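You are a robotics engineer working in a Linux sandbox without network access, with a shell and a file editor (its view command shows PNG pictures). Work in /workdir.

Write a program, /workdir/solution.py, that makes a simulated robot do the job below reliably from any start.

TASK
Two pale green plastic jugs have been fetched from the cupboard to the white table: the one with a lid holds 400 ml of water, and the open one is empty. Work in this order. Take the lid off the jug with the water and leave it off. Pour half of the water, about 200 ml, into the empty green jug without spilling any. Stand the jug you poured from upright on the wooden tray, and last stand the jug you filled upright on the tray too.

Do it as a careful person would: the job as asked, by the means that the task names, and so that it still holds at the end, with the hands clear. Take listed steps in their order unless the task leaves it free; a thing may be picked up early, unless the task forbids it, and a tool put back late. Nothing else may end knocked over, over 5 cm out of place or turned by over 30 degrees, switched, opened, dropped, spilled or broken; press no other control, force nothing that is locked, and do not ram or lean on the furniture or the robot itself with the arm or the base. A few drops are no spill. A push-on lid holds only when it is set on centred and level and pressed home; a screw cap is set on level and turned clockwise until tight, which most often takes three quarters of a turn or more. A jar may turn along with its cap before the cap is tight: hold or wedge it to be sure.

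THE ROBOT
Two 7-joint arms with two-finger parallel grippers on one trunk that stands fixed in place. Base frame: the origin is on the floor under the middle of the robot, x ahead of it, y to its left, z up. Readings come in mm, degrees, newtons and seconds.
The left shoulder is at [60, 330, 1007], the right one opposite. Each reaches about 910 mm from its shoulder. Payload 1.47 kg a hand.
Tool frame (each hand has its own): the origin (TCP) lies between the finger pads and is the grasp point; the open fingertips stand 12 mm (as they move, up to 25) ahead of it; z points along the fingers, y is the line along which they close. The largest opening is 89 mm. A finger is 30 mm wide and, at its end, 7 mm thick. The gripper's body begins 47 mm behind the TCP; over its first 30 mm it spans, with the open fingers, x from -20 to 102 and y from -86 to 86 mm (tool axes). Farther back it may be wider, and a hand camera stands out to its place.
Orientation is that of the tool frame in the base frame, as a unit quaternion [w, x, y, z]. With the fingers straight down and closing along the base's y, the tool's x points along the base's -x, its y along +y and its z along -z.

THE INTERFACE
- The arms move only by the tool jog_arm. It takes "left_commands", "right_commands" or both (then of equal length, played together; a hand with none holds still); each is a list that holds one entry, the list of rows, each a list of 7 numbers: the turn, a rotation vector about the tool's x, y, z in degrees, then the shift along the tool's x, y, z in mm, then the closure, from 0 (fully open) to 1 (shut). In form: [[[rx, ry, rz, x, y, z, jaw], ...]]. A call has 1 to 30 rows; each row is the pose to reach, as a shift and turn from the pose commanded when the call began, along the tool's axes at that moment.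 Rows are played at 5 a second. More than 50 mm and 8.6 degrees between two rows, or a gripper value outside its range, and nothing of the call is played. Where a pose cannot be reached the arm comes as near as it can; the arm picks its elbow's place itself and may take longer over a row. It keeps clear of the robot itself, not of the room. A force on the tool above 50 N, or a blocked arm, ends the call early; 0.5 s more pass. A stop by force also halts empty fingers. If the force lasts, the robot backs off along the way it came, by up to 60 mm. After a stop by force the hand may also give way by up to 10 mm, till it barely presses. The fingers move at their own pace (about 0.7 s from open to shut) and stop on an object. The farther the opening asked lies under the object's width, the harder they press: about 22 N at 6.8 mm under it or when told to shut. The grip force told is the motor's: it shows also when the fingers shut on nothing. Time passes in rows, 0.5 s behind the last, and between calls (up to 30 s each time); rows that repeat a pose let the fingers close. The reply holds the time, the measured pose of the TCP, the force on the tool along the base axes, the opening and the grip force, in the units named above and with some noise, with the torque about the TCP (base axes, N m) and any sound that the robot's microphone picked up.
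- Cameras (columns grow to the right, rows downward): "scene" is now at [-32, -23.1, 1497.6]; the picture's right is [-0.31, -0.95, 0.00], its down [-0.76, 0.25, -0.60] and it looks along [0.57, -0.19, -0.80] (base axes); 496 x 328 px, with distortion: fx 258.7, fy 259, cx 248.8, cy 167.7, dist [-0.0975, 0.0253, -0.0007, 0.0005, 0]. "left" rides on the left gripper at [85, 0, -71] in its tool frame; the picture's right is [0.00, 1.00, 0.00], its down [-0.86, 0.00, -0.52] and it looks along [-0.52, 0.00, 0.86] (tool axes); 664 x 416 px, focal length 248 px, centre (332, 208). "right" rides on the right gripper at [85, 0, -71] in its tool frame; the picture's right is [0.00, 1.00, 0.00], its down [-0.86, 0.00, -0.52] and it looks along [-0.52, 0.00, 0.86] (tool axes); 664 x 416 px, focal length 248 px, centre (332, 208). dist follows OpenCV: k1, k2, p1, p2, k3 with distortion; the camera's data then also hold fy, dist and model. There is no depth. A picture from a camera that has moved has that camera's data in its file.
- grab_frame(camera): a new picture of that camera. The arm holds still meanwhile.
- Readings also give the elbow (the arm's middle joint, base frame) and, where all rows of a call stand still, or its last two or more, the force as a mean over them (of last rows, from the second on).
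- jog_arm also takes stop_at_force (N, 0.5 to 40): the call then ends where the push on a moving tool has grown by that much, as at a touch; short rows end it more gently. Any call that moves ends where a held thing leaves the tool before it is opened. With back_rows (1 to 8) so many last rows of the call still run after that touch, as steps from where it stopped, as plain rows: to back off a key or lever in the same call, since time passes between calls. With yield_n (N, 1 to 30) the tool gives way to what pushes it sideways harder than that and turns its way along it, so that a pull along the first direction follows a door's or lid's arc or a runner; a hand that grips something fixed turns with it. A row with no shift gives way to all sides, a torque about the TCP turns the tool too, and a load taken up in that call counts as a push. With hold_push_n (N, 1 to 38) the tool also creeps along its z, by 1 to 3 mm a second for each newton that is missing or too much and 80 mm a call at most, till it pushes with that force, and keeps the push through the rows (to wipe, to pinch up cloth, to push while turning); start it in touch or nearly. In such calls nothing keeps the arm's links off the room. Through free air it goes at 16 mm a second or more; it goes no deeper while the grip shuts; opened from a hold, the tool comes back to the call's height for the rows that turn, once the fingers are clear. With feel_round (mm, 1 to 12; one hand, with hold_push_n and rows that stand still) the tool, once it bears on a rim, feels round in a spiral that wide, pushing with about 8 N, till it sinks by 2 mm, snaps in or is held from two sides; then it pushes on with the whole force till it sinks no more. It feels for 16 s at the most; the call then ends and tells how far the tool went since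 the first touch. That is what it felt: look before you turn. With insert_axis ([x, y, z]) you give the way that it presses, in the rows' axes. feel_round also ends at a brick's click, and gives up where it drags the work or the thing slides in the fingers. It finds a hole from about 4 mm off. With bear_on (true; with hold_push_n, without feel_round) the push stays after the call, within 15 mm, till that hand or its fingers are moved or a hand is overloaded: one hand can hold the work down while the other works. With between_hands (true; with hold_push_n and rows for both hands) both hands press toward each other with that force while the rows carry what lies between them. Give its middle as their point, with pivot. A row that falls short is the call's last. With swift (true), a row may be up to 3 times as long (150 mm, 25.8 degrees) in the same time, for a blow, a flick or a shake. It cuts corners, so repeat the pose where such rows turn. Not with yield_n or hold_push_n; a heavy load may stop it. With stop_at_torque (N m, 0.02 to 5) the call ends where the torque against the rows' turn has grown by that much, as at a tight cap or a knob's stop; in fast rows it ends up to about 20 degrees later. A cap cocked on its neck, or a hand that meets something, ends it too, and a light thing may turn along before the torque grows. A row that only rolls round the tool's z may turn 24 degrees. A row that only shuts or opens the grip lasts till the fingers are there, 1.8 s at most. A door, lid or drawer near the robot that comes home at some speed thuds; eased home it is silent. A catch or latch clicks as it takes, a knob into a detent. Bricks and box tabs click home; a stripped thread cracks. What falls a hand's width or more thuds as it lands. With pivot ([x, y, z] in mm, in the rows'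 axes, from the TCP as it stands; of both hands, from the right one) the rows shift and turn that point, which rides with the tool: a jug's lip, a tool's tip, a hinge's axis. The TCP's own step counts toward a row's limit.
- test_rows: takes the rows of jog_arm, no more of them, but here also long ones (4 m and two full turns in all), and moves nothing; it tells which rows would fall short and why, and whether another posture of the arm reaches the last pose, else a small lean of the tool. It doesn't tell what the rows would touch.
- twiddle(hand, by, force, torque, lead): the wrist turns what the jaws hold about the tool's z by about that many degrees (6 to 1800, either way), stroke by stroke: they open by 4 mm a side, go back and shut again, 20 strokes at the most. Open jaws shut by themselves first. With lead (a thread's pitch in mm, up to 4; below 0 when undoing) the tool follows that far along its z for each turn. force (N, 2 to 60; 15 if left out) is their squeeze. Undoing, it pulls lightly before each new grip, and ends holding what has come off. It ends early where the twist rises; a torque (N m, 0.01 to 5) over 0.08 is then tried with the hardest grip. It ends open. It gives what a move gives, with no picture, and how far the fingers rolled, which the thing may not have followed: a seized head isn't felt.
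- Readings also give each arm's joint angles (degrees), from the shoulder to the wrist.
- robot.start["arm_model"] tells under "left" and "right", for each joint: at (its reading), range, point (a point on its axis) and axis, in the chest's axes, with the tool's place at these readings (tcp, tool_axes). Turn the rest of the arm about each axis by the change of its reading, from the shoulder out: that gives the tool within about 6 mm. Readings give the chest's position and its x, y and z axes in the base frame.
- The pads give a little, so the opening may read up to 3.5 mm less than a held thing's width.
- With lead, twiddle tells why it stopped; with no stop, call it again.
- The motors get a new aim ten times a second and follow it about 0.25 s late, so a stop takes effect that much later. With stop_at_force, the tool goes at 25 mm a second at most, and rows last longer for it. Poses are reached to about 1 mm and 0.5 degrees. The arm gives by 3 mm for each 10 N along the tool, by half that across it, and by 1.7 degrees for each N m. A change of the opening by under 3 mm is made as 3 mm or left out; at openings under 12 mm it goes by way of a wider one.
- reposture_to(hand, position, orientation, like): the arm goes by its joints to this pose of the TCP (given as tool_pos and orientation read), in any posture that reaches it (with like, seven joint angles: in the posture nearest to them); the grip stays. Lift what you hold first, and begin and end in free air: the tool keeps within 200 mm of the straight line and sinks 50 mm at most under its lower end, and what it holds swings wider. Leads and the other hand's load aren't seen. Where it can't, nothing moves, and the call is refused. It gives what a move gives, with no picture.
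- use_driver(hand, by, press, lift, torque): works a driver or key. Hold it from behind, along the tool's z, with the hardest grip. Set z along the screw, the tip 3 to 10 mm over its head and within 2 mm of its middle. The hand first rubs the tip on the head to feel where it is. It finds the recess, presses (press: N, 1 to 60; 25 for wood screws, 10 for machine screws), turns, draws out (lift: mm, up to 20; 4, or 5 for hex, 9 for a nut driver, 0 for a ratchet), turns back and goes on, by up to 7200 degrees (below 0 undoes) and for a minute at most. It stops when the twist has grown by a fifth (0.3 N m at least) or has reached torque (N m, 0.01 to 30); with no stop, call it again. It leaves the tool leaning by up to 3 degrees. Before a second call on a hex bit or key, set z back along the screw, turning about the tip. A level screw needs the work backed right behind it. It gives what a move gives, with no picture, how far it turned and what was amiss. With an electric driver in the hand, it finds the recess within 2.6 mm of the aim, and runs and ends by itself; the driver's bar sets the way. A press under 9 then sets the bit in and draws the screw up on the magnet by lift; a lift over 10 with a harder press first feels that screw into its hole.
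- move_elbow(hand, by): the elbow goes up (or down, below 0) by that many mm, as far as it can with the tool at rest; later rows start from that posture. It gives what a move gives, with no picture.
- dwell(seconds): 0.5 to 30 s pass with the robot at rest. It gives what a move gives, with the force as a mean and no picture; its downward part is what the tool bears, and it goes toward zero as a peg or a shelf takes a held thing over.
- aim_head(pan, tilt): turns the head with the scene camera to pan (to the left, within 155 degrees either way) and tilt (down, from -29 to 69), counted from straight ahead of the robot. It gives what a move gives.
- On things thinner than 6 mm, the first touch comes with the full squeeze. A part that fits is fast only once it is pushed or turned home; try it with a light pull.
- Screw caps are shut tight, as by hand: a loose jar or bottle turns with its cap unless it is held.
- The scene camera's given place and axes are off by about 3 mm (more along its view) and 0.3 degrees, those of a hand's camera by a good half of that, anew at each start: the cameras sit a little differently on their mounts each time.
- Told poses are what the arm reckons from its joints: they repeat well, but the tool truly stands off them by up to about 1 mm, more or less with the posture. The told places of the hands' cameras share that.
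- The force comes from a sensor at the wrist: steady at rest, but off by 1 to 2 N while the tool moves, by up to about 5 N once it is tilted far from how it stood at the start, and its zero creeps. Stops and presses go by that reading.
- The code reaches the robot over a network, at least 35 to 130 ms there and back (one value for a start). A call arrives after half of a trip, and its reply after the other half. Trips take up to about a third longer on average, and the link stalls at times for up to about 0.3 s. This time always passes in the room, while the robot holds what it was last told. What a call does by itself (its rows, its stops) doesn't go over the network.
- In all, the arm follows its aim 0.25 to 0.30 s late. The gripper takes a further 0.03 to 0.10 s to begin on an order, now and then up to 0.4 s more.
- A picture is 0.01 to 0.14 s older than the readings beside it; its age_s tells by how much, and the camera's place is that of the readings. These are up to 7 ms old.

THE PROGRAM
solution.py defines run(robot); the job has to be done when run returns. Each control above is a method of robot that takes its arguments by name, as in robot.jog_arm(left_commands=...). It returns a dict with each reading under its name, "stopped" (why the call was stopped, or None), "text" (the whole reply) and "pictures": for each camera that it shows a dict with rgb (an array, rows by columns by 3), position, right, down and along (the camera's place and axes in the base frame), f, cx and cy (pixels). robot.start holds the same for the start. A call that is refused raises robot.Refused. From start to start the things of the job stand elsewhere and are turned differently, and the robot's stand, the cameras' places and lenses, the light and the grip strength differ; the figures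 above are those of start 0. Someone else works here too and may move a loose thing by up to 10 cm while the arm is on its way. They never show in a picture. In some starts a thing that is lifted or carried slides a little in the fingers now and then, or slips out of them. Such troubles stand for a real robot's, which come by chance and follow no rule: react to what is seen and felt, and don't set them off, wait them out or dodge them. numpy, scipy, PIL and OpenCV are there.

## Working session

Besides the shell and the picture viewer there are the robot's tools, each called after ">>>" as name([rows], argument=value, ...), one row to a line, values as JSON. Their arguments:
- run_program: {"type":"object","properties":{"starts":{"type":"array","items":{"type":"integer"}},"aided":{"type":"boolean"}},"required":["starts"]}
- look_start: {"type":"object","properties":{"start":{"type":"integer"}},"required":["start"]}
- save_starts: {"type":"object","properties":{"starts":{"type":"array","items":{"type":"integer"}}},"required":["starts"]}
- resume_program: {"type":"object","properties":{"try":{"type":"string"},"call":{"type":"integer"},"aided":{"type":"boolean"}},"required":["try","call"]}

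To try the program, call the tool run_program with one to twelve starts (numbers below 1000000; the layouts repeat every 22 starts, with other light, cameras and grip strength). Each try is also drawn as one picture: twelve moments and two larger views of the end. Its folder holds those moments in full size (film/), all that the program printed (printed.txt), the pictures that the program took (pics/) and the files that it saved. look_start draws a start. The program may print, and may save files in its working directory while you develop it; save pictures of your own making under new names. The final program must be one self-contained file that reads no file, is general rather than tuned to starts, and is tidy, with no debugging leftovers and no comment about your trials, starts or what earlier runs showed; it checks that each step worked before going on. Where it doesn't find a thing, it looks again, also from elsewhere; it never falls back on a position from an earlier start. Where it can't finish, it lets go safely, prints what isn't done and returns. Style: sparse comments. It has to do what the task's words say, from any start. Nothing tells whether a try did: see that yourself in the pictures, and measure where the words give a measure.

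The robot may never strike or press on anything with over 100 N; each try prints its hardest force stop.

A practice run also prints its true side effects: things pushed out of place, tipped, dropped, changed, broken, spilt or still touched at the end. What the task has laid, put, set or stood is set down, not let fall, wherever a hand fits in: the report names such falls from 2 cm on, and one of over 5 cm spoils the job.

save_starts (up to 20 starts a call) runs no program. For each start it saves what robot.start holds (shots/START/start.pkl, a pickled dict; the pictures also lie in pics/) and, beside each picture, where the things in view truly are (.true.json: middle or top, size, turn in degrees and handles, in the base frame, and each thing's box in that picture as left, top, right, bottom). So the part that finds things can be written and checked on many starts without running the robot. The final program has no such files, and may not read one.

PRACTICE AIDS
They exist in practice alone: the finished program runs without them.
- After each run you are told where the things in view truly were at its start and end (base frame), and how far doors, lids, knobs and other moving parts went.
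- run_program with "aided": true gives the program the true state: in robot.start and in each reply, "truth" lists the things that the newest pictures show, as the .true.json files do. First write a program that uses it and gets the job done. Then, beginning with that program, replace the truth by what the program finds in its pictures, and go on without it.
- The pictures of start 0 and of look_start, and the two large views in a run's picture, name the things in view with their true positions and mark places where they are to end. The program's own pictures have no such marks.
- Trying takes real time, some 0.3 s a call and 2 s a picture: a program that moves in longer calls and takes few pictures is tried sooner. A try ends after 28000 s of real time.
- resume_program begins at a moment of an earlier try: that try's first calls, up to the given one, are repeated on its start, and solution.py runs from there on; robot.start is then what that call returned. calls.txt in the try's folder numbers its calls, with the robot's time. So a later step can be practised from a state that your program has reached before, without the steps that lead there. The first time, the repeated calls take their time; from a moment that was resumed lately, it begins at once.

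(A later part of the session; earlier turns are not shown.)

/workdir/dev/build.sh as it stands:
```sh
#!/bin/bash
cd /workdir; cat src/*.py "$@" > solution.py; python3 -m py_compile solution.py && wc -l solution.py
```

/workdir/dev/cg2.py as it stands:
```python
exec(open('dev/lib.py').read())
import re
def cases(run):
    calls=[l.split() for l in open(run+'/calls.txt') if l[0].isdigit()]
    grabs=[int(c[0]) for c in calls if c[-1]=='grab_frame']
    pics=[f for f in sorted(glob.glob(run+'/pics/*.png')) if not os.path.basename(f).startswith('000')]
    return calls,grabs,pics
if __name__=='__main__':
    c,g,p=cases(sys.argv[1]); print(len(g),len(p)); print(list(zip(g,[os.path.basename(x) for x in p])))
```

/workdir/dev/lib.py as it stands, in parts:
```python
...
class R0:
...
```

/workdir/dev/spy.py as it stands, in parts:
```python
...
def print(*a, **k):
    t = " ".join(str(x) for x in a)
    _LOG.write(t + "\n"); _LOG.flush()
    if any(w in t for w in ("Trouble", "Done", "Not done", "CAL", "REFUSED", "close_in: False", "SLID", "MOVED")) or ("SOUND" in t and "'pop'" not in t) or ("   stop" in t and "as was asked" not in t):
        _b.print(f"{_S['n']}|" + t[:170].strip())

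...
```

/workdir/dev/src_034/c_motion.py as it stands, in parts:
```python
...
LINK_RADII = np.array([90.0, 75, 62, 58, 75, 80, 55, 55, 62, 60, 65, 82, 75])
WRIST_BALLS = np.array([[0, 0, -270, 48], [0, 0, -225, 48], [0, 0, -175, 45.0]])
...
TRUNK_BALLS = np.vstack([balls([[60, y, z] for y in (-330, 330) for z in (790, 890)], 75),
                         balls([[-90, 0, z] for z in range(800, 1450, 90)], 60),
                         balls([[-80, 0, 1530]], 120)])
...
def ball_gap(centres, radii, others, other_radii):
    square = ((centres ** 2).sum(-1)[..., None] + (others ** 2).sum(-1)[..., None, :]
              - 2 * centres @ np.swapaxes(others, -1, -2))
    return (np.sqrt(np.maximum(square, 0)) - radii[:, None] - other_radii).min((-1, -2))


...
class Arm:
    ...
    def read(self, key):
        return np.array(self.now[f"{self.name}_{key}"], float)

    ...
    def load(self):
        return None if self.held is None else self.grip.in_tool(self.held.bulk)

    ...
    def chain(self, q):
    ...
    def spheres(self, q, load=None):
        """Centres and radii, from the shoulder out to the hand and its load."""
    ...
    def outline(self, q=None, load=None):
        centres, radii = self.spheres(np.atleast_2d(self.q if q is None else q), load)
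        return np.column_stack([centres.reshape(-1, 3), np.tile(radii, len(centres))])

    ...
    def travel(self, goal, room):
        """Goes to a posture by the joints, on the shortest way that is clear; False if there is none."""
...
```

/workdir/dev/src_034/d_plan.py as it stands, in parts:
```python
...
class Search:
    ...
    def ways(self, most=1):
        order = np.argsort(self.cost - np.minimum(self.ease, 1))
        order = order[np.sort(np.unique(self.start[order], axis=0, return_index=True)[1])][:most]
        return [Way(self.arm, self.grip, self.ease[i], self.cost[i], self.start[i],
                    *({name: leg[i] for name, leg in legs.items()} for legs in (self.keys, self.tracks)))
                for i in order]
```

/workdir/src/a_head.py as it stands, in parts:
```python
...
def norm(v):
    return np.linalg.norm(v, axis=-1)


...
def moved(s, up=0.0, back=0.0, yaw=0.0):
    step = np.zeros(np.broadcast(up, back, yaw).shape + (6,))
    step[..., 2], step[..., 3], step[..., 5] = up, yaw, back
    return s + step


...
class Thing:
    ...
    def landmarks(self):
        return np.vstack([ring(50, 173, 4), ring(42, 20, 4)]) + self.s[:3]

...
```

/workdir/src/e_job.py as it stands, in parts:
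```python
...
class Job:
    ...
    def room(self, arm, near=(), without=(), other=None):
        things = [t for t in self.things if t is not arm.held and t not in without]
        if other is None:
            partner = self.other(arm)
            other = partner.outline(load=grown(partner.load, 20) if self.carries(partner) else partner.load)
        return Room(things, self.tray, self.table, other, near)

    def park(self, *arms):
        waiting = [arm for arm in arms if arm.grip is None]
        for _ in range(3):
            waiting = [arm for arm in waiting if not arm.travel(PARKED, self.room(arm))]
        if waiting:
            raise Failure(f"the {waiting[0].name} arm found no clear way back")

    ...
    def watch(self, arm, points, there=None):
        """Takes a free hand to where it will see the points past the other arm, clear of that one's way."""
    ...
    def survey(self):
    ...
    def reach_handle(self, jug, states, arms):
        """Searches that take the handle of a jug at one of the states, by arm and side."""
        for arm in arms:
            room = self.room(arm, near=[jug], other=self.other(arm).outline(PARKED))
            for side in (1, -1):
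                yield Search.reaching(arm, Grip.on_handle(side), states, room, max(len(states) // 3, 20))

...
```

```bash
cd /workdir; awk '/^\[(9[0-9]|1[0-7][0-9]) /||/^Trouble/||/^   (stop|SOUND|repost)/' runs/037_start95/log.txt | cut -c1-200; python3 dev/cg2.py runs/037_start95 | tr -d "'" | cut -c1-2600; sed -n 120,170p runs/037_start95/calls.txt | tr '\n' ';'
```

```text
   repost 41 right [  3.7  -4.6   5.6 112.9   0.5  71.6 -39.4] off [-5.2 -0.1  5.  -0.   0.4  0.1 -0.3]
   SOUND 49 {'heard': 'pop'}
   stop 58 jog_arm stopped in row 13 (right hand): the force on the tool changed by as much as was asked; the commanded pose now lies on the row's line, as far along as  [1.6, 2.2, -1.3] [-0.2, -0.1, 
   stop 59 jog_arm stopped in row 4 (right hand): the force on the tool changed by as much as was asked; the commanded pose now lies on the row's line, as far along as t [1.9, 2.4, -1.1] [0.0, -0.1, 0
   repost 62 right [-20.4  -0.8  -0.5 107.   12.2  70.2  11. ] off [ 4.6 -0.1 -4.5  0.  -0.3 -0.1  0.2]
[91 174s] locate: empty jug True 2v [527.  -18.5 125. ] err [ 2.8 -0.5 -0.5] yaw -1 tilt 0
[99 182s] locate: empty jug True 3v [527. -18. 125.] err [ 2.8 -0.  -0.5] yaw -1 tilt 0
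[99 182s] check_grip: [ 93.   11.1 116.5] fit [ 0.  -1.5 -1.5] [0. 1. 0.] sup 0.82 [ 407.5 -113.9  790.  -140.6    0.     0. ] err [-0.6  1.7  0.5] yaw 0 tilt 0
[100 190s] tip: 54.0 poured 0 of 400 lag 1.9 q [-45.3  55.7  71.9  95.9  16.  102.3 -56.6]
[103 190s] locate: empty jug True 3v [528.  -17.5 126. ] err [ 3.5  0.3 -0.5] yaw 0 tilt 0
[103 190s] check_grip: [ 93.    8.6 114.5] fit [ 0.  -2.5 -2. ] [0. 0. 0.] sup 0.84 [ 471.6  -66.7  749.8 -140.6   54.     0. ] err [0.8 0.6 0.9] yaw 0 tilt 53
[104 193s] tip: 54.0 poured 0 of 400 lag 1.9 q [-45.4  55.5  71.9  96.4  16.1 102.  -56.7]
[105 196s] tip: 61.6 poured 0 of 400 lag 1.9 q [-39.8  57.   69.2  89.9  18.3 105.8 -48.3]
[107 203s] tip: 69.0 poured 0 of 400 lag 1.9 q [-34.8  58.7  66.7  83.7  20.6 109.4 -40. ]
[109 214s] tip: 54.0 poured 0 of 400 lag 1.9 q [-45.   55.   71.2  96.2  16.4 102.3 -56.9]
[112 214s] locate: empty jug True 3v [528.  -17.5 126. ] err [ 3.5  0.3 -0.5] yaw 0 tilt 0
[114 221s] watch: left [ 437.7  130.8 1085.6]
[117 221s] locate: empty jug True 3v [526. -21. 126.] err [ 1.5 -3.2 -0.5] yaw 0 tilt 0
   repost 119 left [  73.1  -30.2 -118.9  149.4 -126.1  -67.9   12. ] off [-12.5 -28.8  19.7  -4.8 -23.9  18.4  29.5]
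[119 228s] watch: left [ 335.6  293.8 1005. ]
[122 228s] locate: empty jug True 3v [528. -22. 126.] err [ 3.5 -4.2 -0.5] yaw 0 tilt 0
   repost 124 left [ 113.2  -25.  -127.8  158.   -78.3  -60.     2. ] off [-5.4 -4.2  4.9 -0.  -1.3  4.1 -1.3]
[124 232s] watch: left [428.  160.  978.4]
[127 232s] locate: empty jug True 3v [527.5 -21.  127. ] err [ 2.8 -3.4 -0.5] yaw 1 tilt 0
[128 238s] watch: left [456.7 226.8 979.7]
Trouble: a thing is no longer in sight
[136 258s] watch: left [ 313.2   14.  1095.7]
[138 258s] locate: empty jug True 2v [527.5 -19.  125.5] err [ 3.2 -1.1 -0.5] yaw -0 tilt 0
[146 264s] locate: empty jug True 3v [527.  -18.5 126. ] err [ 2.5 -0.7 -0.5] yaw 0 tilt 0
[146 264s] check_grip: [ 93.    8.6 114.5] fit [ 0.   0.  -0.5] [0.  1.5 0. ] sup 0.88 [ 409.  -116.2  790.  -141.2   -0.     0. ] err [0.8 0.6 2.5] yaw 1 tilt 0
[147 272s] tip: 54.0 poured 0 of 400 lag 1.9 q [-45.9  54.9  71.8  97.2  16.5 101.6 -57.2]
[150 272s] locate: empty jug True 3v [527.5 -17.5 126.5] err [ 2.9  0.2 -0.5] yaw 0 tilt 0
[150 272s] check_grip: [ 93.    8.6 114.5] fit [0.  0.5 0. ] [0.  0.5 0. ] sup 0.80 [ 468.3  -65.7  748.7 -141.2   54.     0. ] err [0.1 1.  1.7] yaw -0 tilt 53
[151 275s] tip: 54.0 poured 0 of 400 lag 1.9 q [-45.8  54.9  71.8  97.1  16.5 101.6 -57.1]
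[152 278s] tip: 61.6 poured 0 of 400 lag 1.9 q [-40.3  56.2  68.9  90.9  18.8 105.1 -48.5]
[154 285s] tip: 69.0 poured 0 of 400 lag 1.9 q [-35.6  57.9  66.7  85.2  21.2 108.4 -40.6]
[156 296s] tip: 54.0 poured 0 of 400 lag 1.9 q [-45.3  54.4  71.1  97.   17.2 101.7 -57.2]
[159 296s] locate: empty jug True 3v [527.5 -17.5 127. ] err [ 2.8  0.1 -0.5] yaw 1 tilt 0
   repost 162 left [ -38.    53.3   30.4  113.9 -112.6  -66.6   14.9] off [ -49.4   34.    48.5   27.8  109.8   96.3 -121.8]
[162 306s] watch: left [481.9 155.1 912.8]
[165 306s] locate: empty jug True 3v [501. -12. 159.] err [-0.2 -2.  -0.5] yaw 2 tilt 0
[166 309s] watch: left [487.8 173.2 939.1]
[169 309s] locate: empty jug True 3v [500.5 -12.  159.5] err [-0.8 -2.2 -0.5] yaw 2 tilt 0
[170 314s] watch: left [538.2 143.5 883. ]
[173 314s] locate: empty jug True 3v [498.5 -14.  156. ] err [-2.3 -3.1 -0.5] yaw -1 tilt 0
[174 318s] watch: left [517.7 313.2 958.7]
Trouble: a thing is no longer in sight
   repost 181 left [ 85.4 -33.2  -8.2 147.2 -70.9  65.8 110.7] off [-4.2  0.2  3.3  0.3  1.  -2.1 -0.6]
Trouble: a thing is no longer in sight
   repost 222 left [ 48.2 -34.  -65.8 102.7 -54.9  13.6  89. ] off [-2.   2.   0.4  0.5  4.4 -1.5 -2.8]
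Trouble: a thing is no longer in sight
   stop 277 jog_arm stopped in row 8 (right hand): the force on the tool changed by as much as was asked; the commanded pose now lies on the row's line, as far along as t [0.5, 0.6, -0.6] [0.4, -0.3, 
   stop 278 jog_arm stopped in row 5 (right hand): the force on the tool changed by as much as was asked; the commanded pose now lies on the row's line, as far along as t [0.5, 0.7, -0.6] [0.4, -0.2, 
106 106
[(8, 010_left.png), (9, 011_right.png), (10, 012_scene.png), (12, 014_left.png), (13, 015_right.png), (14, 016_scene.png), (17, 020_right.png), (18, 021_scene.png), (20, 023_right.png), (31, 038_left.png), (32, 039_scene.png), (34, 041_left.png), (36, 044_left.png), (42, 051_right.png), (43, 052_scene.png), (45, 054_right.png), (64, 079_left.png), (65, 080_right.png), (66, 081_scene.png), (73, 089_left.png), (74, 090_right.png), (75, 091_scene.png), (80, 097_right.png), (81, 098_scene.png), (83, 100_right.png), (85, 102_right.png), (90, 108_left.png), (91, 109_scene.png), (97, 115_left.png), (98, 116_right.png), (99, 117_scene.png), (101, 119_left.png), (102, 120_right.png), (103, 121_scene.png), (110, 130_left.png), (111, 131_right.png), (112, 132_scene.png), (115, 135_left.png), (116, 136_right.png), (117, 137_scene.png), (120, 140_left.png), (121, 141_right.png), (122, 142_scene.png), (125, 145_left.png), (126, 146_right.png), (127, 147_scene.png), (137, 158_left.png), (138, 159_scene.png), (144, 165_left.png), (145, 166_right.png), (146, 167_scene.png), (148, 169_left.png), (149, 170_right.png), (150, 171_scene.png), (157, 179_left.png), (158, 180_right.png), (159, 181_scene.png), (163, 185_left.png), (164, 186_right.png), (165, 187_scene.png), (167, 189_left.png), (168, 190_right.png), (169, 191_scene.png), (171, 193_left.png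), (172, 194_right.png), (173, 195_scene.png), (182, 205_left.png), (183, 206_scene.png), (189, 212_left.png), (190, 213_right.png), (191, 214_scene.png), (193, 216_left.png), (194, 217_right.png), (195, 218_scene.png), (202, 226_left.png), (203, 227_right.png), (204, 228_scene.png), (207, 231_left.png), (208, 232_right.png), (209, 233_scene.png), (211, 235_left.png), (212, 236_right.png), (213, 237_scene.png), (215, 239_left.png), (216, 240_right.png), (217, 241_scene.png), (227, 252_left.png), (228, 253_scene.png), (234, 259_left.png), (235, 260_right.png), (236, 261_scene.png), (238, 263_left.png), (239, 264_right.png), (240, 265_scene.png), (247, 273_left.png), (248, 274_right.png), (249, 275_scene.png), (253, 279_left.png), (254, 280_right.png), (255, 281_scene.png), (257, 283_left.png), (258, 284_right.png), (259, 285_scene.png), (261, 287_left.png), (262, 288_right.png), (263, 289_scene.png)]
120 227.6 s grab_frame;121 227.7 s grab_frame;122 227.8 s grab_frame;123 230.9 s reposture_to;124 232.4 s reposture_to;125 232.5 s grab_frame;126 232.7 s grab_frame;127 232.8 s grab_frame;128 237.6 s reposture_to;129 239.3 s jog_arm;130 245.1 s jog_arm;131 247.2 s reposture_to;132 248.8 s reposture_to;133 250.3 s reposture_to;134 251.8 s reposture_to;135 256.0 s reposture_to;136 257.5 s reposture_to;137 257.6 s grab_frame;138 257.7 s grab_frame;139 259.0 s test_rows;140 260.2 s jog_arm;141 261.4 s jog_arm;142 262.6 s jog_arm;143 263.8 s jog_arm;144 263.9 s grab_frame;145 264.0 s grab_frame;146 264.1 s grab_frame;147 271.5 s jog_arm;148 271.6 s grab_frame;149 271.7 s grab_frame;150 272.0 s grab_frame;151 275.0 s jog_arm;152 277.6 s jog_arm;153 281.4 s jog_arm;154 285.3 s jog_arm;155 292.8 s dwell;156 296.0 s jog_arm;157 296.1 s grab_frame;158 296.2 s grab_frame;159 296.4 s grab_frame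;160 300.6 s reposture_to;161 302.0 s reposture_to;162 305.6 s reposture_to;163 305.7 s grab_frame;164 305.8 s grab_frame;165 305.9 s grab_frame;166 309.4 s reposture_to;167 309.5 s grab_frame;168 309.6 s grab_frame;169 309.7 s grab_frame;170 314.0 s reposture_to;
```

```bash
cd /workdir; python3 - <<'E'
import re,glob,numpy as np
n=0
for f in sorted(glob.glob('runs/02[4-9]*/log.txt')+glob.glob('runs/03*/log.txt')):
    n+=sum('reposture_to' in l for l in open(f.replace('log.txt','calls.txt')))
    L=open(f).read().split('\n')
    for i,l in enumerate(L):
        m=re.search(r'repost (\d+) (\w+) \[([^\]]*)\] off \[([^\]]*)\]',l)
        if m:
            d=np.array(m[4].split(),float)
            if np.abs(d[[1,3,5]]).max()>6 or np.abs(d).max()>35:
                nxt=next(x for x in L[i:] if x.startswith('[') or x.startswith('Trouble'))
                print(f[5:-8],l.strip(),'|',nxt[:34])
print(n)
E
python3 - <<'E'
import pickle,numpy as np
s=pickle.load(open('/workdir/shots/0/start.pkl','rb')); print(s['arm_model']['left']['range']); print(np.array(s['arm_model']['left']['point']))
E
```

```text
026_start4 repost 99 left [ 64.3 -89.1 -68.7 153.4 -23.6  51.1 -43.9] off [ -4.3   9.5   2.5   0.8  13.2  -3.  -10.5] | [99 198s] watch: left [ 391.   234
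026_start4 repost 192 left [ 48.5 -44.1 -64.8  96.5  34.1  79.2 -12.6] off [-9.8 14.9 -4.5 -1.8 16.  10.2 -9.5] | [199 377s] locate: full jug True 3
026_start4 repost 240 right [-47.8  45.   25.5 129.3 -81.8 -61.9  36.8] off [-53.1  62.6  46.1  10.7   1.6  75.8 -41.2] | [240 436s] watch: right [ 559.2 -2
027_start28 repost 172 right [ 99.4 -70.  -51.8  86.3   2.1  55.1 -66.9] off [-13.4  19.8 -13.7  -1.8  35.1   7.7 -19.6] | [173 332s] watch: right [ 786.6 -2
027_start31 repost 92 right [ 54.6 -56.1 -51.3 101.9  -0.5  81.8  -8.2] off [-22.2  20.5  -0.1  -0.9  24.6   4.9 -19.8] | [93 174s] watch: right [ 543.9 -31
027_start31 repost 186 right [ 79.  -56.2 -83.9  84.6  20.   75.9 -59.1] off [  0.2  12.  -11.3  -1.1  14.8   5.2  -8.4] | [192 356s] locate: full jug True 3
027_start32 repost 231 right [ 47.5 -62.5 -67.2 111.8   8.1  47.1  -8.8] off [-11.9  25.6  -5.   -2.5  35.1  11.1 -22.9] | [236 427s] locate: full jug True 3
027_start38 repost 238 right [  8.3 -39.2 -34.9 121.2  66.9  72.9 106.5] off [-26.2   8.4  13.7  -1.   11.2  15.   -3.6] | [243 418s] watch: right [ 525.9 -2
027_start40 repost 95 left [-17.8   2.2  36.  104.7  28.4  45.2  21.1] off [  9.8   9.2  12.9  -2.2 -10.5 -17.9 -27.6] | Trouble: the left arm was stopped:
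030_start57 repost 128 left [-27.9  61.4  51.3 132.4 -26.3 -61.7 -13. ] off [-13.8  22.4  19.4   3.2   9.9   8.7 -33.1] | [128 253s] watch: left [597.4  51.
031_start66 repost 162 right [ 48.2 -56.1 -71.1 115.8 -77.9  18.   65.1] off [-3.8  8.3 -1.9  1.4 11.3 -7.6 -5.5] | [163 328s] watch: right [ 592.3 -3
031_start66 repost 181 right [ 48.5 -55.1 -71.8 116.1 -75.2  17.3  62.8] off [-3.3  7.3 -1.8  1.4 10.7 -6.9 -5.8] | [186 366s] locate: empty jug True 
032_start69 repost 130 left [ 133.3  -72.7  -91.4   93.2 -120.4    2.4   99.4] off [-90.4 121.5  27.4  -5.7  77.2 -73.5  25.3] | [131 261s] watch: left [719.5 205.
032_start73 repost 129 right [ 58.  -55.7 -73.9 104.2  30.6  57.1 -30.7] off [ -5.3  20.4  -9.6  -2.1  23.3  13.1 -13.2] | [134 262s] locate: full jug True 3
034_start81 repost 79 right [ 52.3 -57.  -51.6 101.8   1.   85.7 -18.5] off [-24.1  22.9  -0.6  -1.5  25.5   6.5 -21.4] | [80 184s] watch: right [ 516.4 -34
034_start81 repost 146 right [  85.9  -60.3  -85.9   61.     8.7   94.3 -102. ] off [  0.2   7.6 -11.2  -0.3  11.2   1.8  -5.7] | [150 316s] watch: right [ 713.9 -4
034_start87 repost 83 right [ 60.6 -40.5 -85.  100.7 -91.3 -13.4  75.4] off [  5.3  -2.    6.7 -15.7 -76.5   0.2  76. ] | [86 202s] locate: empty jug True 2
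034_start87 repost 159 left [ 94.4 -68.8 -61.7  81.4 -19.4  71.5 -22.7] off [ -6.7  13.5 -10.6   0.8  20.7  -2.4 -11.8] | Trouble: found no place for the fu
035_start87 repost 86 left [ 54.9 -59.  -54.3 114.6  -2.3  73.9  -4.9] off [ -9.8  11.2   0.2  -0.3  13.3   1.2 -11. ] | [87 162s] watch: left [ 491.6  211
036_start88 repost 189 left [-41.5  45.8  74.5 131.8 -14.8 -39.   -6.3] off [ -1.2  32.8  25.6  -1.8  40.5  -3.2 -63. ] | [190 374s] watch: left [687.   74.
037_start95 repost 119 left [  73.1  -30.2 -118.9  149.4 -126.1  -67.9   12. ] off [-12.5 -28.8  19.7  -4.8 -23.9  18.4  29.5] | [119 228s] watch: left [ 335.6  29
037_start95 repost 162 left [ -38.    53.3   30.4  113.9 -112.6  -66.6   14.9] off [ -49.4   34.    48.5   27.8  109.8   96.3 -121.8] | [162 306s] watch: left [481.9 155.
2673
[[-175.0, 175.0], [-116.0, 118.0], [-175.0, 175.0], [-3.0, 181.0], [-175.0, 175.0], [-95.0, 178.0], [-175.0, 175.0]]
[[ 60.  330.    0. ]
 [ 60.  330.    0. ]
 [ 26.8 357.5 289.8]
 [ 66.2 323.7 297.5]
 [331.2  96.1 333.7]
 [331.2  96.1 333.7]
 [388.8  46.7 236.6]]
```

```bash
cd /workdir; cat > dev/off.py <<'E'
exec(open('dev/lib.py').read())
import re
A={n:Arm(R0(0),n) for n in ('left','right')}
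def feat(a,q):
    c,r=a.spheres(q[None]); p,R,pts,ax=a.chain(q[None])
    upper, wrist, hand = 4, len(LINK_RADII) - 2, len(LINK_RADII) + len(WRIST_BALLS)
    t=ball_gap(c[:,upper:],r[upper:],TRUNK_BALLS[:,:3],TRUNK_BALLS[:,3])[0]
    t0=ball_gap(c[:,1:upper],r[1:upper],TRUNK_BALLS[4:,:3],TRUNK_BALLS[4:,3])[0]
    s1=ball_gap(c[:, wrist:], r[wrist:], c[:, :upper], r[:upper])[0]; s2=ball_gap(c[:, hand:], r[hand:], c[:, upper:wrist], r[upper:wrist])[0]
    return f"elbow {np.rint(pts[0,3]).astype(int)} wrist {np.rint(pts[0,4]).astype(int)} trunk {t:.0f} {t0:.0f} self {s1:.0f} {s2:.0f}"
for f in sorted(glob.glob('runs/02[4-9]*/log.txt')+glob.glob('runs/03*/log.txt')):
    for l in open(f):
        m=re.search(r'repost (\d+) (\w+) \[([^\]]*)\] off \[([^\]]*)\]',l)
        if m:
            q=np.array(m[3].split(),float); d=np.array(m[4].split(),float)
            if np.abs(d[[1,3,5]]).max()>6 or np.abs(d).max()>35:
                print(f[5:-8],m[1],m[2],np.rint(q).astype(int),f"off {np.abs(d).max():.0f}"); print('     ',feat(A[m[2]],q),'->',feat(A[m[2]],q+d))
E
python3 dev/off.py
```

```text
026_start4 99 left [ 64 -89 -69 153 -24  51 -44] off 13
      elbow [ -23  615 1031] wrist [ 282  459 1107] trunk 160 298 self 48 195 -> elbow [ -41  600 1081] wrist [ 276  453 1118] trunk 165 300 self 48 195
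026_start4 192 left [ 48 -44 -65  96  34  79 -13] off 16
      elbow [ -29  502 1233] wrist [ 261  651 1364] trunk 236 282 self 188 177 -> elbow [  -8  448 1272] wrist [ 260  649 1375] trunk 249 252 self 190 163
026_start4 240 right [-48  45  26 129 -82 -62  37] off 76
      elbow [ 238 -493 1181] wrist [ 399 -469  869] trunk 199 227 self 146 108 -> elbow [  57 -609  903] wrist [ 361 -434  883] trunk 124 286 self 80 204
027_start28 172 right [ 99 -70 -52  86   2  55 -67] off 35
      elbow [ 144 -584 1138] wrist [ 409 -563 1368] trunk 201 230 self 235 190 -> elbow [  93 -544 1211] wrist [ 396 -561 1388] trunk 229 214 self 238 183
027_start31 92 right [ 55 -56 -51 102   0  82  -8] off 25
      elbow [ -37 -537 1198] wrist [ 255 -599 1383] trunk 221 183 self 209 173 -> elbow [ -39 -442 1264] wrist [ 253 -581 1401] trunk 244 173 self 211 165
027_start31 186 right [ 79 -56 -84  85  20  76 -59] off 15
      elbow [  65 -576 1175] wrist [ 378 -709 1265] trunk 221 206 self 237 172 -> elbow [  72 -544 1214] wrist [ 378 -706 1276] trunk 233 206 self 239 165
027_start32 231 right [ 48 -62 -67 112   8  47  -9] off 35
      elbow [ -74 -547 1161] wrist [ 237 -681 1254] trunk 212 179 self 190 203 -> elbow [ -43 -466 1251] wrist [ 239 -672 1283] trunk 243 173 self 195 193
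027_start38 238 right [  8 -39 -35 121  67  73 106] off 26
      elbow [ -86 -382 1261] wrist [ 221 -529 1348] trunk 224 168 self 169 174 -> elbow [ -49 -315 1284] wrist [ 221 -529 1353] trunk 149 148 self 172 155
027_start40 95 left [-18   2  36 105  28  45  21] off 28
      elbow [ 121  317 1298] wrist [ 453  207 1276] trunk 201 231 self 204 202 -> elbow [ 156  304 1287] wrist [ 418   73 1243] trunk 210 244 self 208 207
030_start57 128 left [-28  61  51 132 -26 -62 -13] off 33
      elbow [ 320  422 1119] wrist [378 182 868] trunk 181 288 self 143 111 -> elbow [ 312  488 1021] wrist [364 161 904] trunk 168 275 self 135 126
031_start66 162 right [ 48 -56 -71 116 -78  18  65] off 11
      elbow [ -59 -537 1185] wrist [ 268 -658 1232] trunk 221 179 self 181 200 -> elbow [ -53 -511 1215] wrist [ 269 -651 1230] trunk 232 177 self 178 198
031_start66 181 right [ 48 -55 -72 116 -75  17  63] off 11
      elbow [ -56 -536 1188] wrist [ 272 -655 1229] trunk 223 179 self 181 200 -> elbow [ -50 -512 1215] wrist [ 273 -649 1226] trunk 232 177 self 178 198
032_start69 130 left [ 133  -73  -91   93 -120    2   99] off 122
      elbow [ 290  498 1093] wrist [ 582  303 1102] trunk 195 225 self 189 194 -> elbow [ 265  204 1183] wrist [ 595  313 1132] trunk 224 211 self 207 87
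032_start73 129 right [ 58 -56 -74 104  31  57 -31] off 23
      elbow [ -21 -555 1184] wrist [ 298 -681 1260] trunk 222 186 self 205 194 -> elbow [   2 -492 1250] wrist [ 298 -680 1276] trunk 244 182 self 209 180
034_start81 79 right [ 52 -57 -52 102   1  86 -18] off 26
      elbow [ -47 -536 1194] wrist [ 241 -614 1380] trunk 220 182 self 209 168 -> elbow [ -42 -432 1268] wrist [ 239 -596 1401] trunk 245 172 self 212 154
034_start81 146 right [  86  -60  -86   61    9   94 -102] off 11
      elbow [  94 -586 1156] wrist [ 341 -798 1288] trunk 215 214 self 263 146 -> elbow [  96 -570 1180] wrist [ 340 -794 1296] trunk 223 214 self 263 143
034_start87 83 right [ 61 -40 -85 101 -91 -13  75] off 76
      elbow [  14 -518 1233] wrist [ 326 -677 1262] trunk 239 188 self 211 183 -> elbow [  29 -524 1230] wrist [ 319 -679 1355] trunk 238 193 self 237 184
034_start87 159 left [ 94 -69 -62  81 -19  72 -23] off 21
      elbow [ 126  590 1136] wrist [ 418  631 1327] trunk 203 271 self 219 183 -> elbow [ 101  564 1187] wrist [ 412  621 1339] trunk 222 278 self 214 183
035_start87 86 left [ 55 -59 -54 115  -2  74  -5] off 13
      elbow [ -40  547 1184] wrist [ 283  573 1319] trunk 217 303 self 154 184 -> elbow [ -48  499 1227] wrist [ 281  563 1329] trunk 232 280 self 155 181
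036_start88 189 left [-42  46  74 132 -15 -39  -6] off 63
      elbow [ 258  438 1201] wrist [ 406  173 1024] trunk 229 275 self 144 152 -> elbow [ 305  486 1074] wrist [ 390  145 1096] trunk 186 274 self 149 145
037_start95 119 left [  73  -30 -119  149 -126  -68   12] off 30
      elbow [  55  505 1248] wrist [265 540 968] trunk 140 286 self 50 98 -> elbow [ -20  578 1151] wrist [293 549 994] trunk 140 300 self 52 132
037_start95 162 left [ -38   53   30  114 -113  -67   15] off 122
      elbow [ 283  470 1146] wrist [487 409 867] trunk 212 279 self 185 101 -> elbow [ 125  620 1011] wrist [383 391 948] trunk 155 222 self 119 200
```

```bash
cd /workdir; cat > dev/hop.py <<'E'

import pickle
class _Rec:
    def __init__(s, r): s._r = r; s.start = r.start; s.Refused = r.Refused; s.last = r.start; s.rec = []
    def __getattr__(s, name):
        f = getattr(s._r, name)
        def g(**kw):
            try: out = f(**kw)
            except s.Refused as e:
                if name == "reposture_to": s.rec.append((kw["hand"], {h: s.last[h + "_joint angles"] for h in ("left", "right")}, kw["like"], None, str(e)))
                raise
            if name == "reposture_to": s.rec.append((kw["hand"], {h: s.last[h + "_joint angles"] for h in ("left", "right")}, kw["like"], out[kw["hand"] + "_joint angles"], out["text"]))
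            if "left_joint angles" in out: s.last = out
            return out
        return g
def run(robot):
    r = _Rec(robot); j = Job(r); j.survey()
    rng = np.random.default_rng()
    for a in j.arms: a.rng = rng
    try:
        for k in range(8):
            arm = j.arms[k % 2]
            for i in range(14):
                try:
                    if i % 2: j.watch(arm, [j.empty, j.full][i % 4 // 2].landmarks() + rng.normal(0, 80, 3) * [1, 1, 0])
                    else:
                        jug = [j.empty, j.full][i % 4 // 2]
                        ws = [w for s in j.reach_handle(jug, moved(jug.s, yaw=rng.uniform(-180, 180, 60)), [arm]) for w in s.ways(3)]
                        if ws: arm.travel(ws[rng.integers(len(ws))].start, j.room(arm))
                except Failure as e: print(e)
            try: j.park(arm)
            except Failure as e: print(e)
    finally:
        pickle.dump(r.rec, open("rec.pkl", "wb")); print(len(r.rec))
E
dev/build.sh dev/hop.py
```

```text
1543 solution.py
```

>>> run_program(starts=[95], aided=true)

```text
start 95: the program ran to its end; ended at 650 s after 308 calls; force stops 1, the hardest at 59 N; side effects: none; picture: runs/038_start95/film.png
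truly, at the start (base frame, mm): jug middle [510.0, -275.0, 797.0], turned 6.0 degrees; jug middle [513.0, -2.0, 797.0], turned -144.0 degrees; tray top [770.0, -117.0, 719.0], turned -90.0 degrees; jug lid middle [508.0, -256.0, 882.0], turned 6.0 degrees
truly, at the end (base frame, mm): jug middle [506.0, -273.0, 797.0], turned 22.0 degrees; jug middle [522.0, 10.0, 797.0], turned -143.0 degrees; tray top [770.0, -117.0, 719.0], turned -90.0 degrees; jug lid middle [499.0, -255.0, 882.0], turned 23.0 degrees
the right arm was stopped: stopped (right hand): the force on the tool passed its limit at 59 N (the readings are from after the stop); the commanded pose is now the measured one
303
```

```bash
cd /workdir; cat > dev/hop2.py <<'E'
exec(open('dev/lib.py').read())
A={n:Arm(R0(0),n) for n in ('left','right')}
def path(a,q0,q1):
    p=a.chain(np.linspace(q0,q1,21))[0]; d=p[-1]-p[0]; t=np.clip((p-p[0])@d/max(d@d,1),0,1)
    return min(p[0,2],p[-1,2])-p[:,2].min(), norm(p-p[0]-t[:,None]*d).max(), p
if __name__=='__main__':
  for f in sys.argv[1:]:
    rec=pickle.load(open(f+'/rec.pkl','rb')); ok=[]
    for i,(h,st,like,out,text) in enumerate(rec):
        a=A[h]; q0=np.array(st[h]); like=np.array(like); sink,dev,p=path(a,q0,like)
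        off=None if out is None else np.array(out)-like
        bad=off is None or np.abs(off[[1,3,5]]).max()>5 or np.abs(off).max()>30 or 'stopped' in text
        if bad:
            print(i,h,np.rint(q0).astype(int),'->',np.rint(like).astype(int),f"sink {sink:.0f} dev {dev:.0f} z {p[0,2]:.0f} {p[-1,2]:.0f}", 'off',None if off is None else np.rint(off).astype(int), None if off is None else np.rint(path(a,q0,np.array(out))[:2]), 'STOP' if 'stopped' in text else '')
        else: ok.append((sink,dev))
    print(len(ok),np.percentile(ok,[50,90,99,100],axis=0).T)
    print(rec[5][4][:900])
E
python3 dev/hop2.py runs/038_start95
```

```text
53 right [136 -72   2 128 -26 142  83] -> [ 141 -106   -3  115  -16  161   60] sink 0 dev 19 z 1166 1095 off [-61  18 -28   9 -17 -30 -73] [ 0. 30.] 
88 left [  4  33  42 126 -47 -33   4] -> [-31  46  44 126 -83 -53  11] sink 0 dev 22 z 964 973 off [ -31   40   46   18   98   47 -113] [102. 109.] 
118 right [ 79   1 -15 151  52 -55  -8] -> [119  -1 -41 139  59 -55  -4] sink 0 dev 5 z 1039 1115 off [-35   0  35   0   0   0   1] [0. 5.] 
130 right [104 -44 -99 155 -77 -22   2] -> [  88  -60 -123  143 -119  -45   31] sink 0 dev 35 z 965 960 off [-18  -7  31  18  85  48 -64] [ 0. 26.] STOP
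203 right [ 126  -46  -65  156 -111   93  124] -> [ 142  -53  -61  153 -108   93  139] sink 0 dev 6 z 965 989 off [-4  5  2  0  2 -5  1] [0. 6.] 
266 left [ -56   74  114  149 -108   92   90] -> [-79  91 127 158 -94  57  60] sink 0 dev 14 z 963 1077 off [  75 -122 -116  -10   -7  -95   40] [205. 221.] 
297 [[  0.    3.4  22.4  35.4]
 [ 15.   38.7 120.7 154.4]]
clock: 17.6
left_tool_pos: [441.3, 451.2, 1192.8]
left_orientation: [0.205, 0.402, 0.89, -0.067]
left_contact_force: [0.5, 0.7, -0.4]
left_ft_torque: [-0.09, 0.04, -0.04]
left_finger_gap: 88.9
left_gripper_force: 0.0
left_joint angles: [-28.9, -20.0, -2.3, 105.1, 23.1, 87.6, 100.8]
left_elbow: [13.9, 307.1, 1299.9]
right_tool_pos: [441.2, -451.6, 1192.9]
right_orientation: [0.206, -0.402, 0.889, 0.068]
right_contact_force: [0.3, 0.3, -0.3]
right_ft_torque: [-0.03, 0.04, 0.0]
right_finger_gap: 88.9
right_gripper_force: 0.1
right_joint angles: [-31.2, -19.8, -0.7, 104.8, 23.8, 88.1, 100.1]
right_elbow: [16.9, -304.8, 1300.1]
chest position: [-0.1, -0.0, 1007.0]
chest axes: [[1.0, 0.0, 0.0], [0.0, 1.0, 0.0], [0.0, 0.0, 1.0]]
head pan, tilt: [-8.1, 51.9]
```

```bash
cd /workdir; cat > dev/hop3.py <<'E'
exec(open('dev/hop2.py').read().split("if __name__")[0])
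import re
np.set_printoptions(precision=3)
def sig(a,q):
    at,Q,points,axes=a.chain(np.atleast_2d(q))
    J=np.concatenate([np.cross(axes, at[:, None] - points) / 300, axes], 2)
    return np.linalg.svd(J,compute_uv=False)[:,-1]
good=[];bad=[]
for f in glob.glob('runs/*/rec.pkl'):
    for h,st,like,out,text in pickle.load(open(f,'rb')):
        if out is None: continue
        off=np.array(out)-like
        (bad if np.abs(off[[1,3,5]]).max()>6 or np.abs(off).max()>40 else good).append((h,np.array(like),off))
for f in sorted(glob.glob('runs/02[4-9]*/log.txt')+glob.glob('runs/03*/log.txt')):
    for l in open(f):
        m=re.search(r'repost (\d+) (\w+) \[([^\]]*)\] off \[([^\]]*)\]',l)
        if m:
            q=np.array(m[3].split(),float); d=np.array(m[4].split(),float)
            if np.abs(d[[1,3,5]]).max()>6 or np.abs(d).max()>40: bad.append((m[2],q,d))
if __name__=='__main__':
  for h,q,d in sorted(bad,key=lambda b:np.abs(b[2]).max()): print(h[0],np.rint(q).astype(int),f"off {np.abs(d).max():.0f} sig {sig(A[h],q)[0]:.3f} -> {sig(A[h],q+d)[0]:.3f}")
  S=np.array([sig(A[h],q)[0] for h,q,d in good]); print(np.percentile(S,[0,1,3,10,25,50]))
  for i in np.argsort(S)[:14]: print(good[i][0][0],np.rint(good[i][1]).astype(int),f"{S[i]:.3f}",np.rint(good[i][2]).astype(int))
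  print('good with q6<-35')
  for h,q,d in good:
    if q[5]<-35: print(h[0],np.rint(q).astype(int),np.abs(d).max().round())
E
python3 dev/hop3.py
```

```text
r [ 48 -55 -72 116 -75  17  63] off 11 sig 0.231 -> 0.231
r [  86  -60  -86   61    9   94 -102] off 11 sig 0.199 -> 0.196
r [ 48 -56 -71 116 -78  18  65] off 11 sig 0.227 -> 0.223
l [ 64 -89 -69 153 -24  51 -44] off 13 sig 0.489 -> 0.492
l [ 55 -59 -54 115  -2  74  -5] off 13 sig 0.400 -> 0.373
r [ 79 -56 -84  85  20  76 -59] off 15 sig 0.291 -> 0.275
l [ 48 -44 -65  96  34  79 -13] off 16 sig 0.309 -> 0.238
l [ 94 -69 -62  81 -19  72 -23] off 21 sig 0.293 -> 0.278
r [ 58 -56 -74 104  31  57 -31] off 23 sig 0.352 -> 0.286
r [ 55 -56 -51 102   0  82  -8] off 25 sig 0.362 -> 0.310
r [ 52 -57 -52 102   1  86 -18] off 26 sig 0.367 -> 0.304
r [  8 -39 -35 121  67  73 106] off 26 sig 0.393 -> 0.422
l [-18   2  36 105  28  45  21] off 28 sig 0.297 -> 0.224
l [  73  -30 -119  149 -126  -68   12] off 30 sig 0.315 -> 0.427
l [-28  61  51 132 -26 -62 -13] off 33 sig 0.369 -> 0.368
r [ 99 -70 -52  86   2  55 -67] off 35 sig 0.310 -> 0.287
r [ 48 -62 -67 112   8  47  -9] off 35 sig 0.384 -> 0.306
l [-42  46  74 132 -15 -39  -6] off 63 sig 0.347 -> 0.332
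r [ 141 -106   -3  115  -16  161   60] off 73 sig 0.617 -> 0.586
r [-48  45  26 129 -82 -62  37] off 76 sig 0.302 -> 0.182
r [ 61 -40 -85 101 -91 -13  75] off 76 sig 0.009 -> 0.262
r [  88  -60 -123  143 -119  -45   31] off 85 sig 0.318 -> 0.317
l [-31  46  44 126 -83 -53  11] off 113 sig 0.251 -> 0.403
l [ 133  -73  -91   93 -120    2   99] off 122 sig 0.140 -> 0.297
l [ -38   53   30  114 -113  -67   15] off 122 sig 0.341 -> 0.463
l [-79  91 127 158 -94  57  60] off 122 sig 0.389 -> 0.188
[0.005 0.049 0.071 0.142 0.238 0.326]
r [-154   -4  -96   19  -63   43   79] 0.005 [16 -1 -7 -3 -8  2 -1]
r [ 40  -5 -18 144  37  -8  26] 0.029 [ 3  0 -3  0  0  0  0]
l [ 18  12  21 117 -71  -6  37] 0.045 [ 1  0 -2  0 -1 -1  1]
r [-165  -23  -96   10   40  147  -74] 0.049 [ 0  0  5  0 -4  0  0]
r [  22   74   53   29 -102  139  122] 0.056 [ 2 -1 -7 -1  6 -2 -1]
r [ 77  61 -16  31 -41 132 133] 0.061 [0 0 0 0 0 0 0]
l [ 52  -9   0 133  38  -4 -88] 0.063 [ 1  0 -1  0 -1  0  1]
r [-141   -4  -44   43   35  130 -100] 0.065 [ 4 -1 -2  1 -2 -1  1]
r [-102   -9  -60   48  -75   46   86] 0.070 [ 1  0 -1  0  0  0  0]
r [ 60  57 -19  34 -13 130  69] 0.071 [ 0  0 -1  0  1  0  0]
l [ 40  28  15 111  56 -13 -56] 0.084 [-1  0  0  1 -3  0  3]
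r [ 63  -2 -79 116  21  93 -47] 0.084 [-4  1  3  0  1  0 -1]
r [ 43  53 -23  37  15 129   4] 0.086 [-2  0  4  0 -2  0  1]
l [ 48   2   5 136 -15 -23  13] 0.097 [-6  0  6  0  2  0 -2]
good with q6<-35
l [  2  39  52 127 -10 -38 -39] 3.0
l [ 13  36  39 125 -10 -45 -42] 1.0
l [ -96   31   92  147 -127  -41   42] 1.0
l [-61  42  89 137 -72 -48  -1] 0.0
l [-26  55  87 127 -18 -55 -43] 1.0
l [  9  67  84 118  35 -62 -84] 6.0
l [  0  37  73 129  50 -68 -57] 4.0
l [  5  68  86 120  35 -58 -87] 5.0
l [-10  38  97 141  55 -68 -74] 4.0
r [ 75   2 -26 163  44 -56 -11] 2.0
r [ 96   0 -33 151  52 -55  -7] 18.0
r [119  -1 -41 139  59 -55  -4] 35.0
r [114   9 -37 143  75 -51 -12] 3.0
r [144  20 -68 145  91 -49 -21] 3.0
l [ 39  24  15 129 -15 -40   1] 1.0
l [ 33  10  33 142  19 -46 -11] 1.0
l [ 28  -4  50 156  54 -53 -22] 1.0
l [  6  38  60 130  10 -39 -40] 2.0
l [ -2   3  75 140  70 -36 -33] 3.0
l [ 13  66  82 114  36 -65 -82] 5.0
l [  6  27  77 123  68 -48 -66] 3.0
l [ 68  29   1 117  63 -48 -33] 1.0
l [ 58  16   3 127  24 -35 -10] 1.0
l [ 81  30 -39 125 -36 -49  36] 4.0
l [ 12  67  83 115  36 -64 -83] 4.0
l [-27  60 106 132  51 -39 -98] 6.0
```

```bash
cd /workdir; cat > dev/hop4.py <<'E'
exec(open('dev/hop2.py').read().split("if __name__")[0])
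np.set_printoptions(precision=2)
rows=[]
for f in glob.glob('runs/*/rec.pkl'):
    for i,(h,st,like,out,text) in enumerate(pickle.load(open(f,'rb'))):
        if out is None: continue
        a=A[h]; q0=np.array(st[h]); like=np.array(like); off=np.array(out)-like
        bad=np.abs(off[[1,3,5]]).max()>6 or np.abs(off).max()>40
        def F(q1):
            Q=np.linspace(q0,q1,15); p,R,pts,ax=a.chain(Q); c,r=a.spheres(Q); low=min(p[0,2],p[-1,2])
            o=A['right' if h=='left' else 'left'].outline(np.array(st['right' if h=='left' else 'left']))
            return dict(wrist=pts[:,4,2].min()-low,elbow=pts[:,3,2].min()-low,wr_end=pts[-1,4,2]-p[-1,2],wsink=min(pts[0,4,2],pts[-1,4,2])-pts[:,4,2].min(),wz=pts[-1,4,2],toolz=R[-1,2,2],camz=R[-1,2,0],other=ball_gap(c,r,o[:,:3],o[:,3]).min(),trunk=ball_gap(c[:,4:],r[4:],TRUNK_BALLS[:,:3],TRUNK_BALLS[:,3]).min(),self=ball_gap(c[:,11:],r[11:],c[:,:4],r[:4]).min(),self2=ball_gap(c[:,16:],r[16:],c[:,4:11],r[4:11]).min(),lim=np.minimum(q1-a.low,a.high-q1).min())
        rows.append((bad,f[5:8],i,F(like),F(np.array(out)),like))
keys=list(rows[0][3]); G=np.array([[r[3][k] for k in keys] for r in rows if not r[0]])
print(keys); print(np.percentile(G,[0,2,10,50,90,100],axis=0))
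for r in rows:
    if r[0]: print(r[1],r[2],np.rint(r[5]).astype(int)); print('   ',np.array([r[3][k] for k in keys])); print('   ',np.array([r[4][k] for k in keys]))
E
python3 dev/hop4.py
```

```text
['wrist', 'elbow', 'wr_end', 'wsink', 'wz', 'toolz', 'camz', 'other', 'trunk', 'self', 'self2', 'lim']
[[-125.89 -426.15 -194.52    0.    964.53   -1.     -0.86   23.48    4.3    31.95   43.42   10.  ]
 [   4.34   -4.82  -32.65    0.    986.92   -0.98   -0.56   37.62   29.33   43.48   53.68   24.75]
 [  54.17   92.37   43.66    0.   1046.04   -0.91   -0.27   74.77   54.01   93.06   84.11   31.29]
 [ 140.27  239.33  144.53    0.   1133.95   -0.53    0.77  262.89  156.23  162.93  145.78   49.33]
 [ 230.91  360.28  233.6     0.   1361.68   -0.28    0.93  446.86  230.79  241.54  190.33   75.  ]
 [ 257.28  448.17  257.28   24.18 1646.85    0.54    1.    480.    254.65  272.2   200.27   87.5 ]]
038 53 [ 141 -106   -3  115  -16  161   60]
    [ 231.79 -118.23  231.79    0.   1326.8    -0.99    0.07  416.32  134.     45.69   12.93   10.  ]
    [ 240.76  -31.07  240.76    0.   1335.95   -0.99    0.07  416.29  162.36   65.72   54.8    28.4 ]
038 88 [-31  46  44 126 -83 -53  11]
    [-44.99 218.78 -54.27   0.   918.98  -0.08   1.   191.32 223.73 158.21 128.38  42.29]
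    [ -28.07   62.75   36.54   49.73 1009.53   -0.08    1.    191.32  164.27  112.54  161.28   31.9 ]
038 130 [  88  -60 -123  143 -119  -45   31]
    [-71.93 168.92 -71.93   0.   888.04  -0.     0.97 395.98 133.09  76.71 140.25  38.21]
    [ 52.95 186.74  60.27   1.02 994.25  -0.42   0.86 395.98 102.41  50.06 175.64  19.9 ]
038 266 [-79  91 127 158 -94  57  60]
    [ 171.47   73.18   80.41    0.   1157.91   -0.51    0.83  307.32  160.15   64.44  148.57   23.04]
    [  29.89  144.16  120.72  141.58 1198.27   -0.51    0.83  263.53  132.96   99.05  148.57   33.1 ]
```

>>> run_program(starts=[96,97,98], aided=true)

```text
start 96: the program ran to its end; ended at 606 s after 280 calls; force stops 0; side effects: none; picture: runs/039_start96/film.png
truly, at the start (base frame, mm): jug middle [445.0, -233.0, 797.0], turned 171.0 degrees; jug middle [468.0, 28.0, 797.0], turned 120.0 degrees; tray top [770.0, -55.0, 719.0], turned -90.0 degrees; jug lid middle [442.0, -252.0, 882.0], turned 171.0 degrees
truly, at the end (base frame, mm): jug middle [445.0, -233.0, 797.0], turned 171.0 degrees; jug middle [468.0, 28.0, 797.0], turned 120.0 degrees; tray top [770.0, -55.0, 719.0], turned -90.0 degrees; jug lid middle [442.0, -252.0, 882.0], turned 171.0 degrees
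275

start 97: the program ran to its end; ended at 616 s after 296 calls; force stops 0; side effects: none; picture: runs/039_start97/film.png
truly, at the start (base frame, mm): jug middle [520.0, -277.0, 797.0], turned -30.0 degrees; jug middle [509.0, -83.0, 797.0], turned 170.0 degrees; tray top [763.0, -95.0, 719.0], turned -89.0 degrees; jug lid middle [530.0, -260.0, 882.0], turned -30.0 degrees
truly, at the end (base frame, mm): jug middle [520.0, -277.0, 797.0], turned -30.0 degrees; jug middle [509.0, -83.0, 797.0], turned 170.0 degrees; tray top [763.0, -95.0, 719.0], turned -89.0 degrees; jug lid middle [530.0, -260.0, 882.0], turned -30.0 degrees
the left arm found no clear way back
291

start 98: the program ran to its end; ended at 589 s after 272 calls; force stops 0; side effects: none; picture: runs/039_start98/film.png
truly, at the start (base frame, mm): jug middle [520.0, -384.0, 797.0], turned -30.0 degrees; jug middle [524.0, -195.0, 797.0], turned -2.0 degrees; tray top [770.0, -217.0, 719.0], turned -90.0 degrees; jug lid middle [530.0, -367.0, 882.0], turned -30.0 degrees
truly, at the end (base frame, mm): jug middle [520.0, -384.0, 797.0], turned -30.0 degrees; jug middle [524.0, -195.0, 797.0], turned -2.0 degrees; tray top [770.0, -217.0, 719.0], turned -90.0 degrees; jug lid middle [530.0, -367.0, 882.0], turned -30.0 degrees
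the left arm found no clear way back
the left arm found no clear way back
267
```

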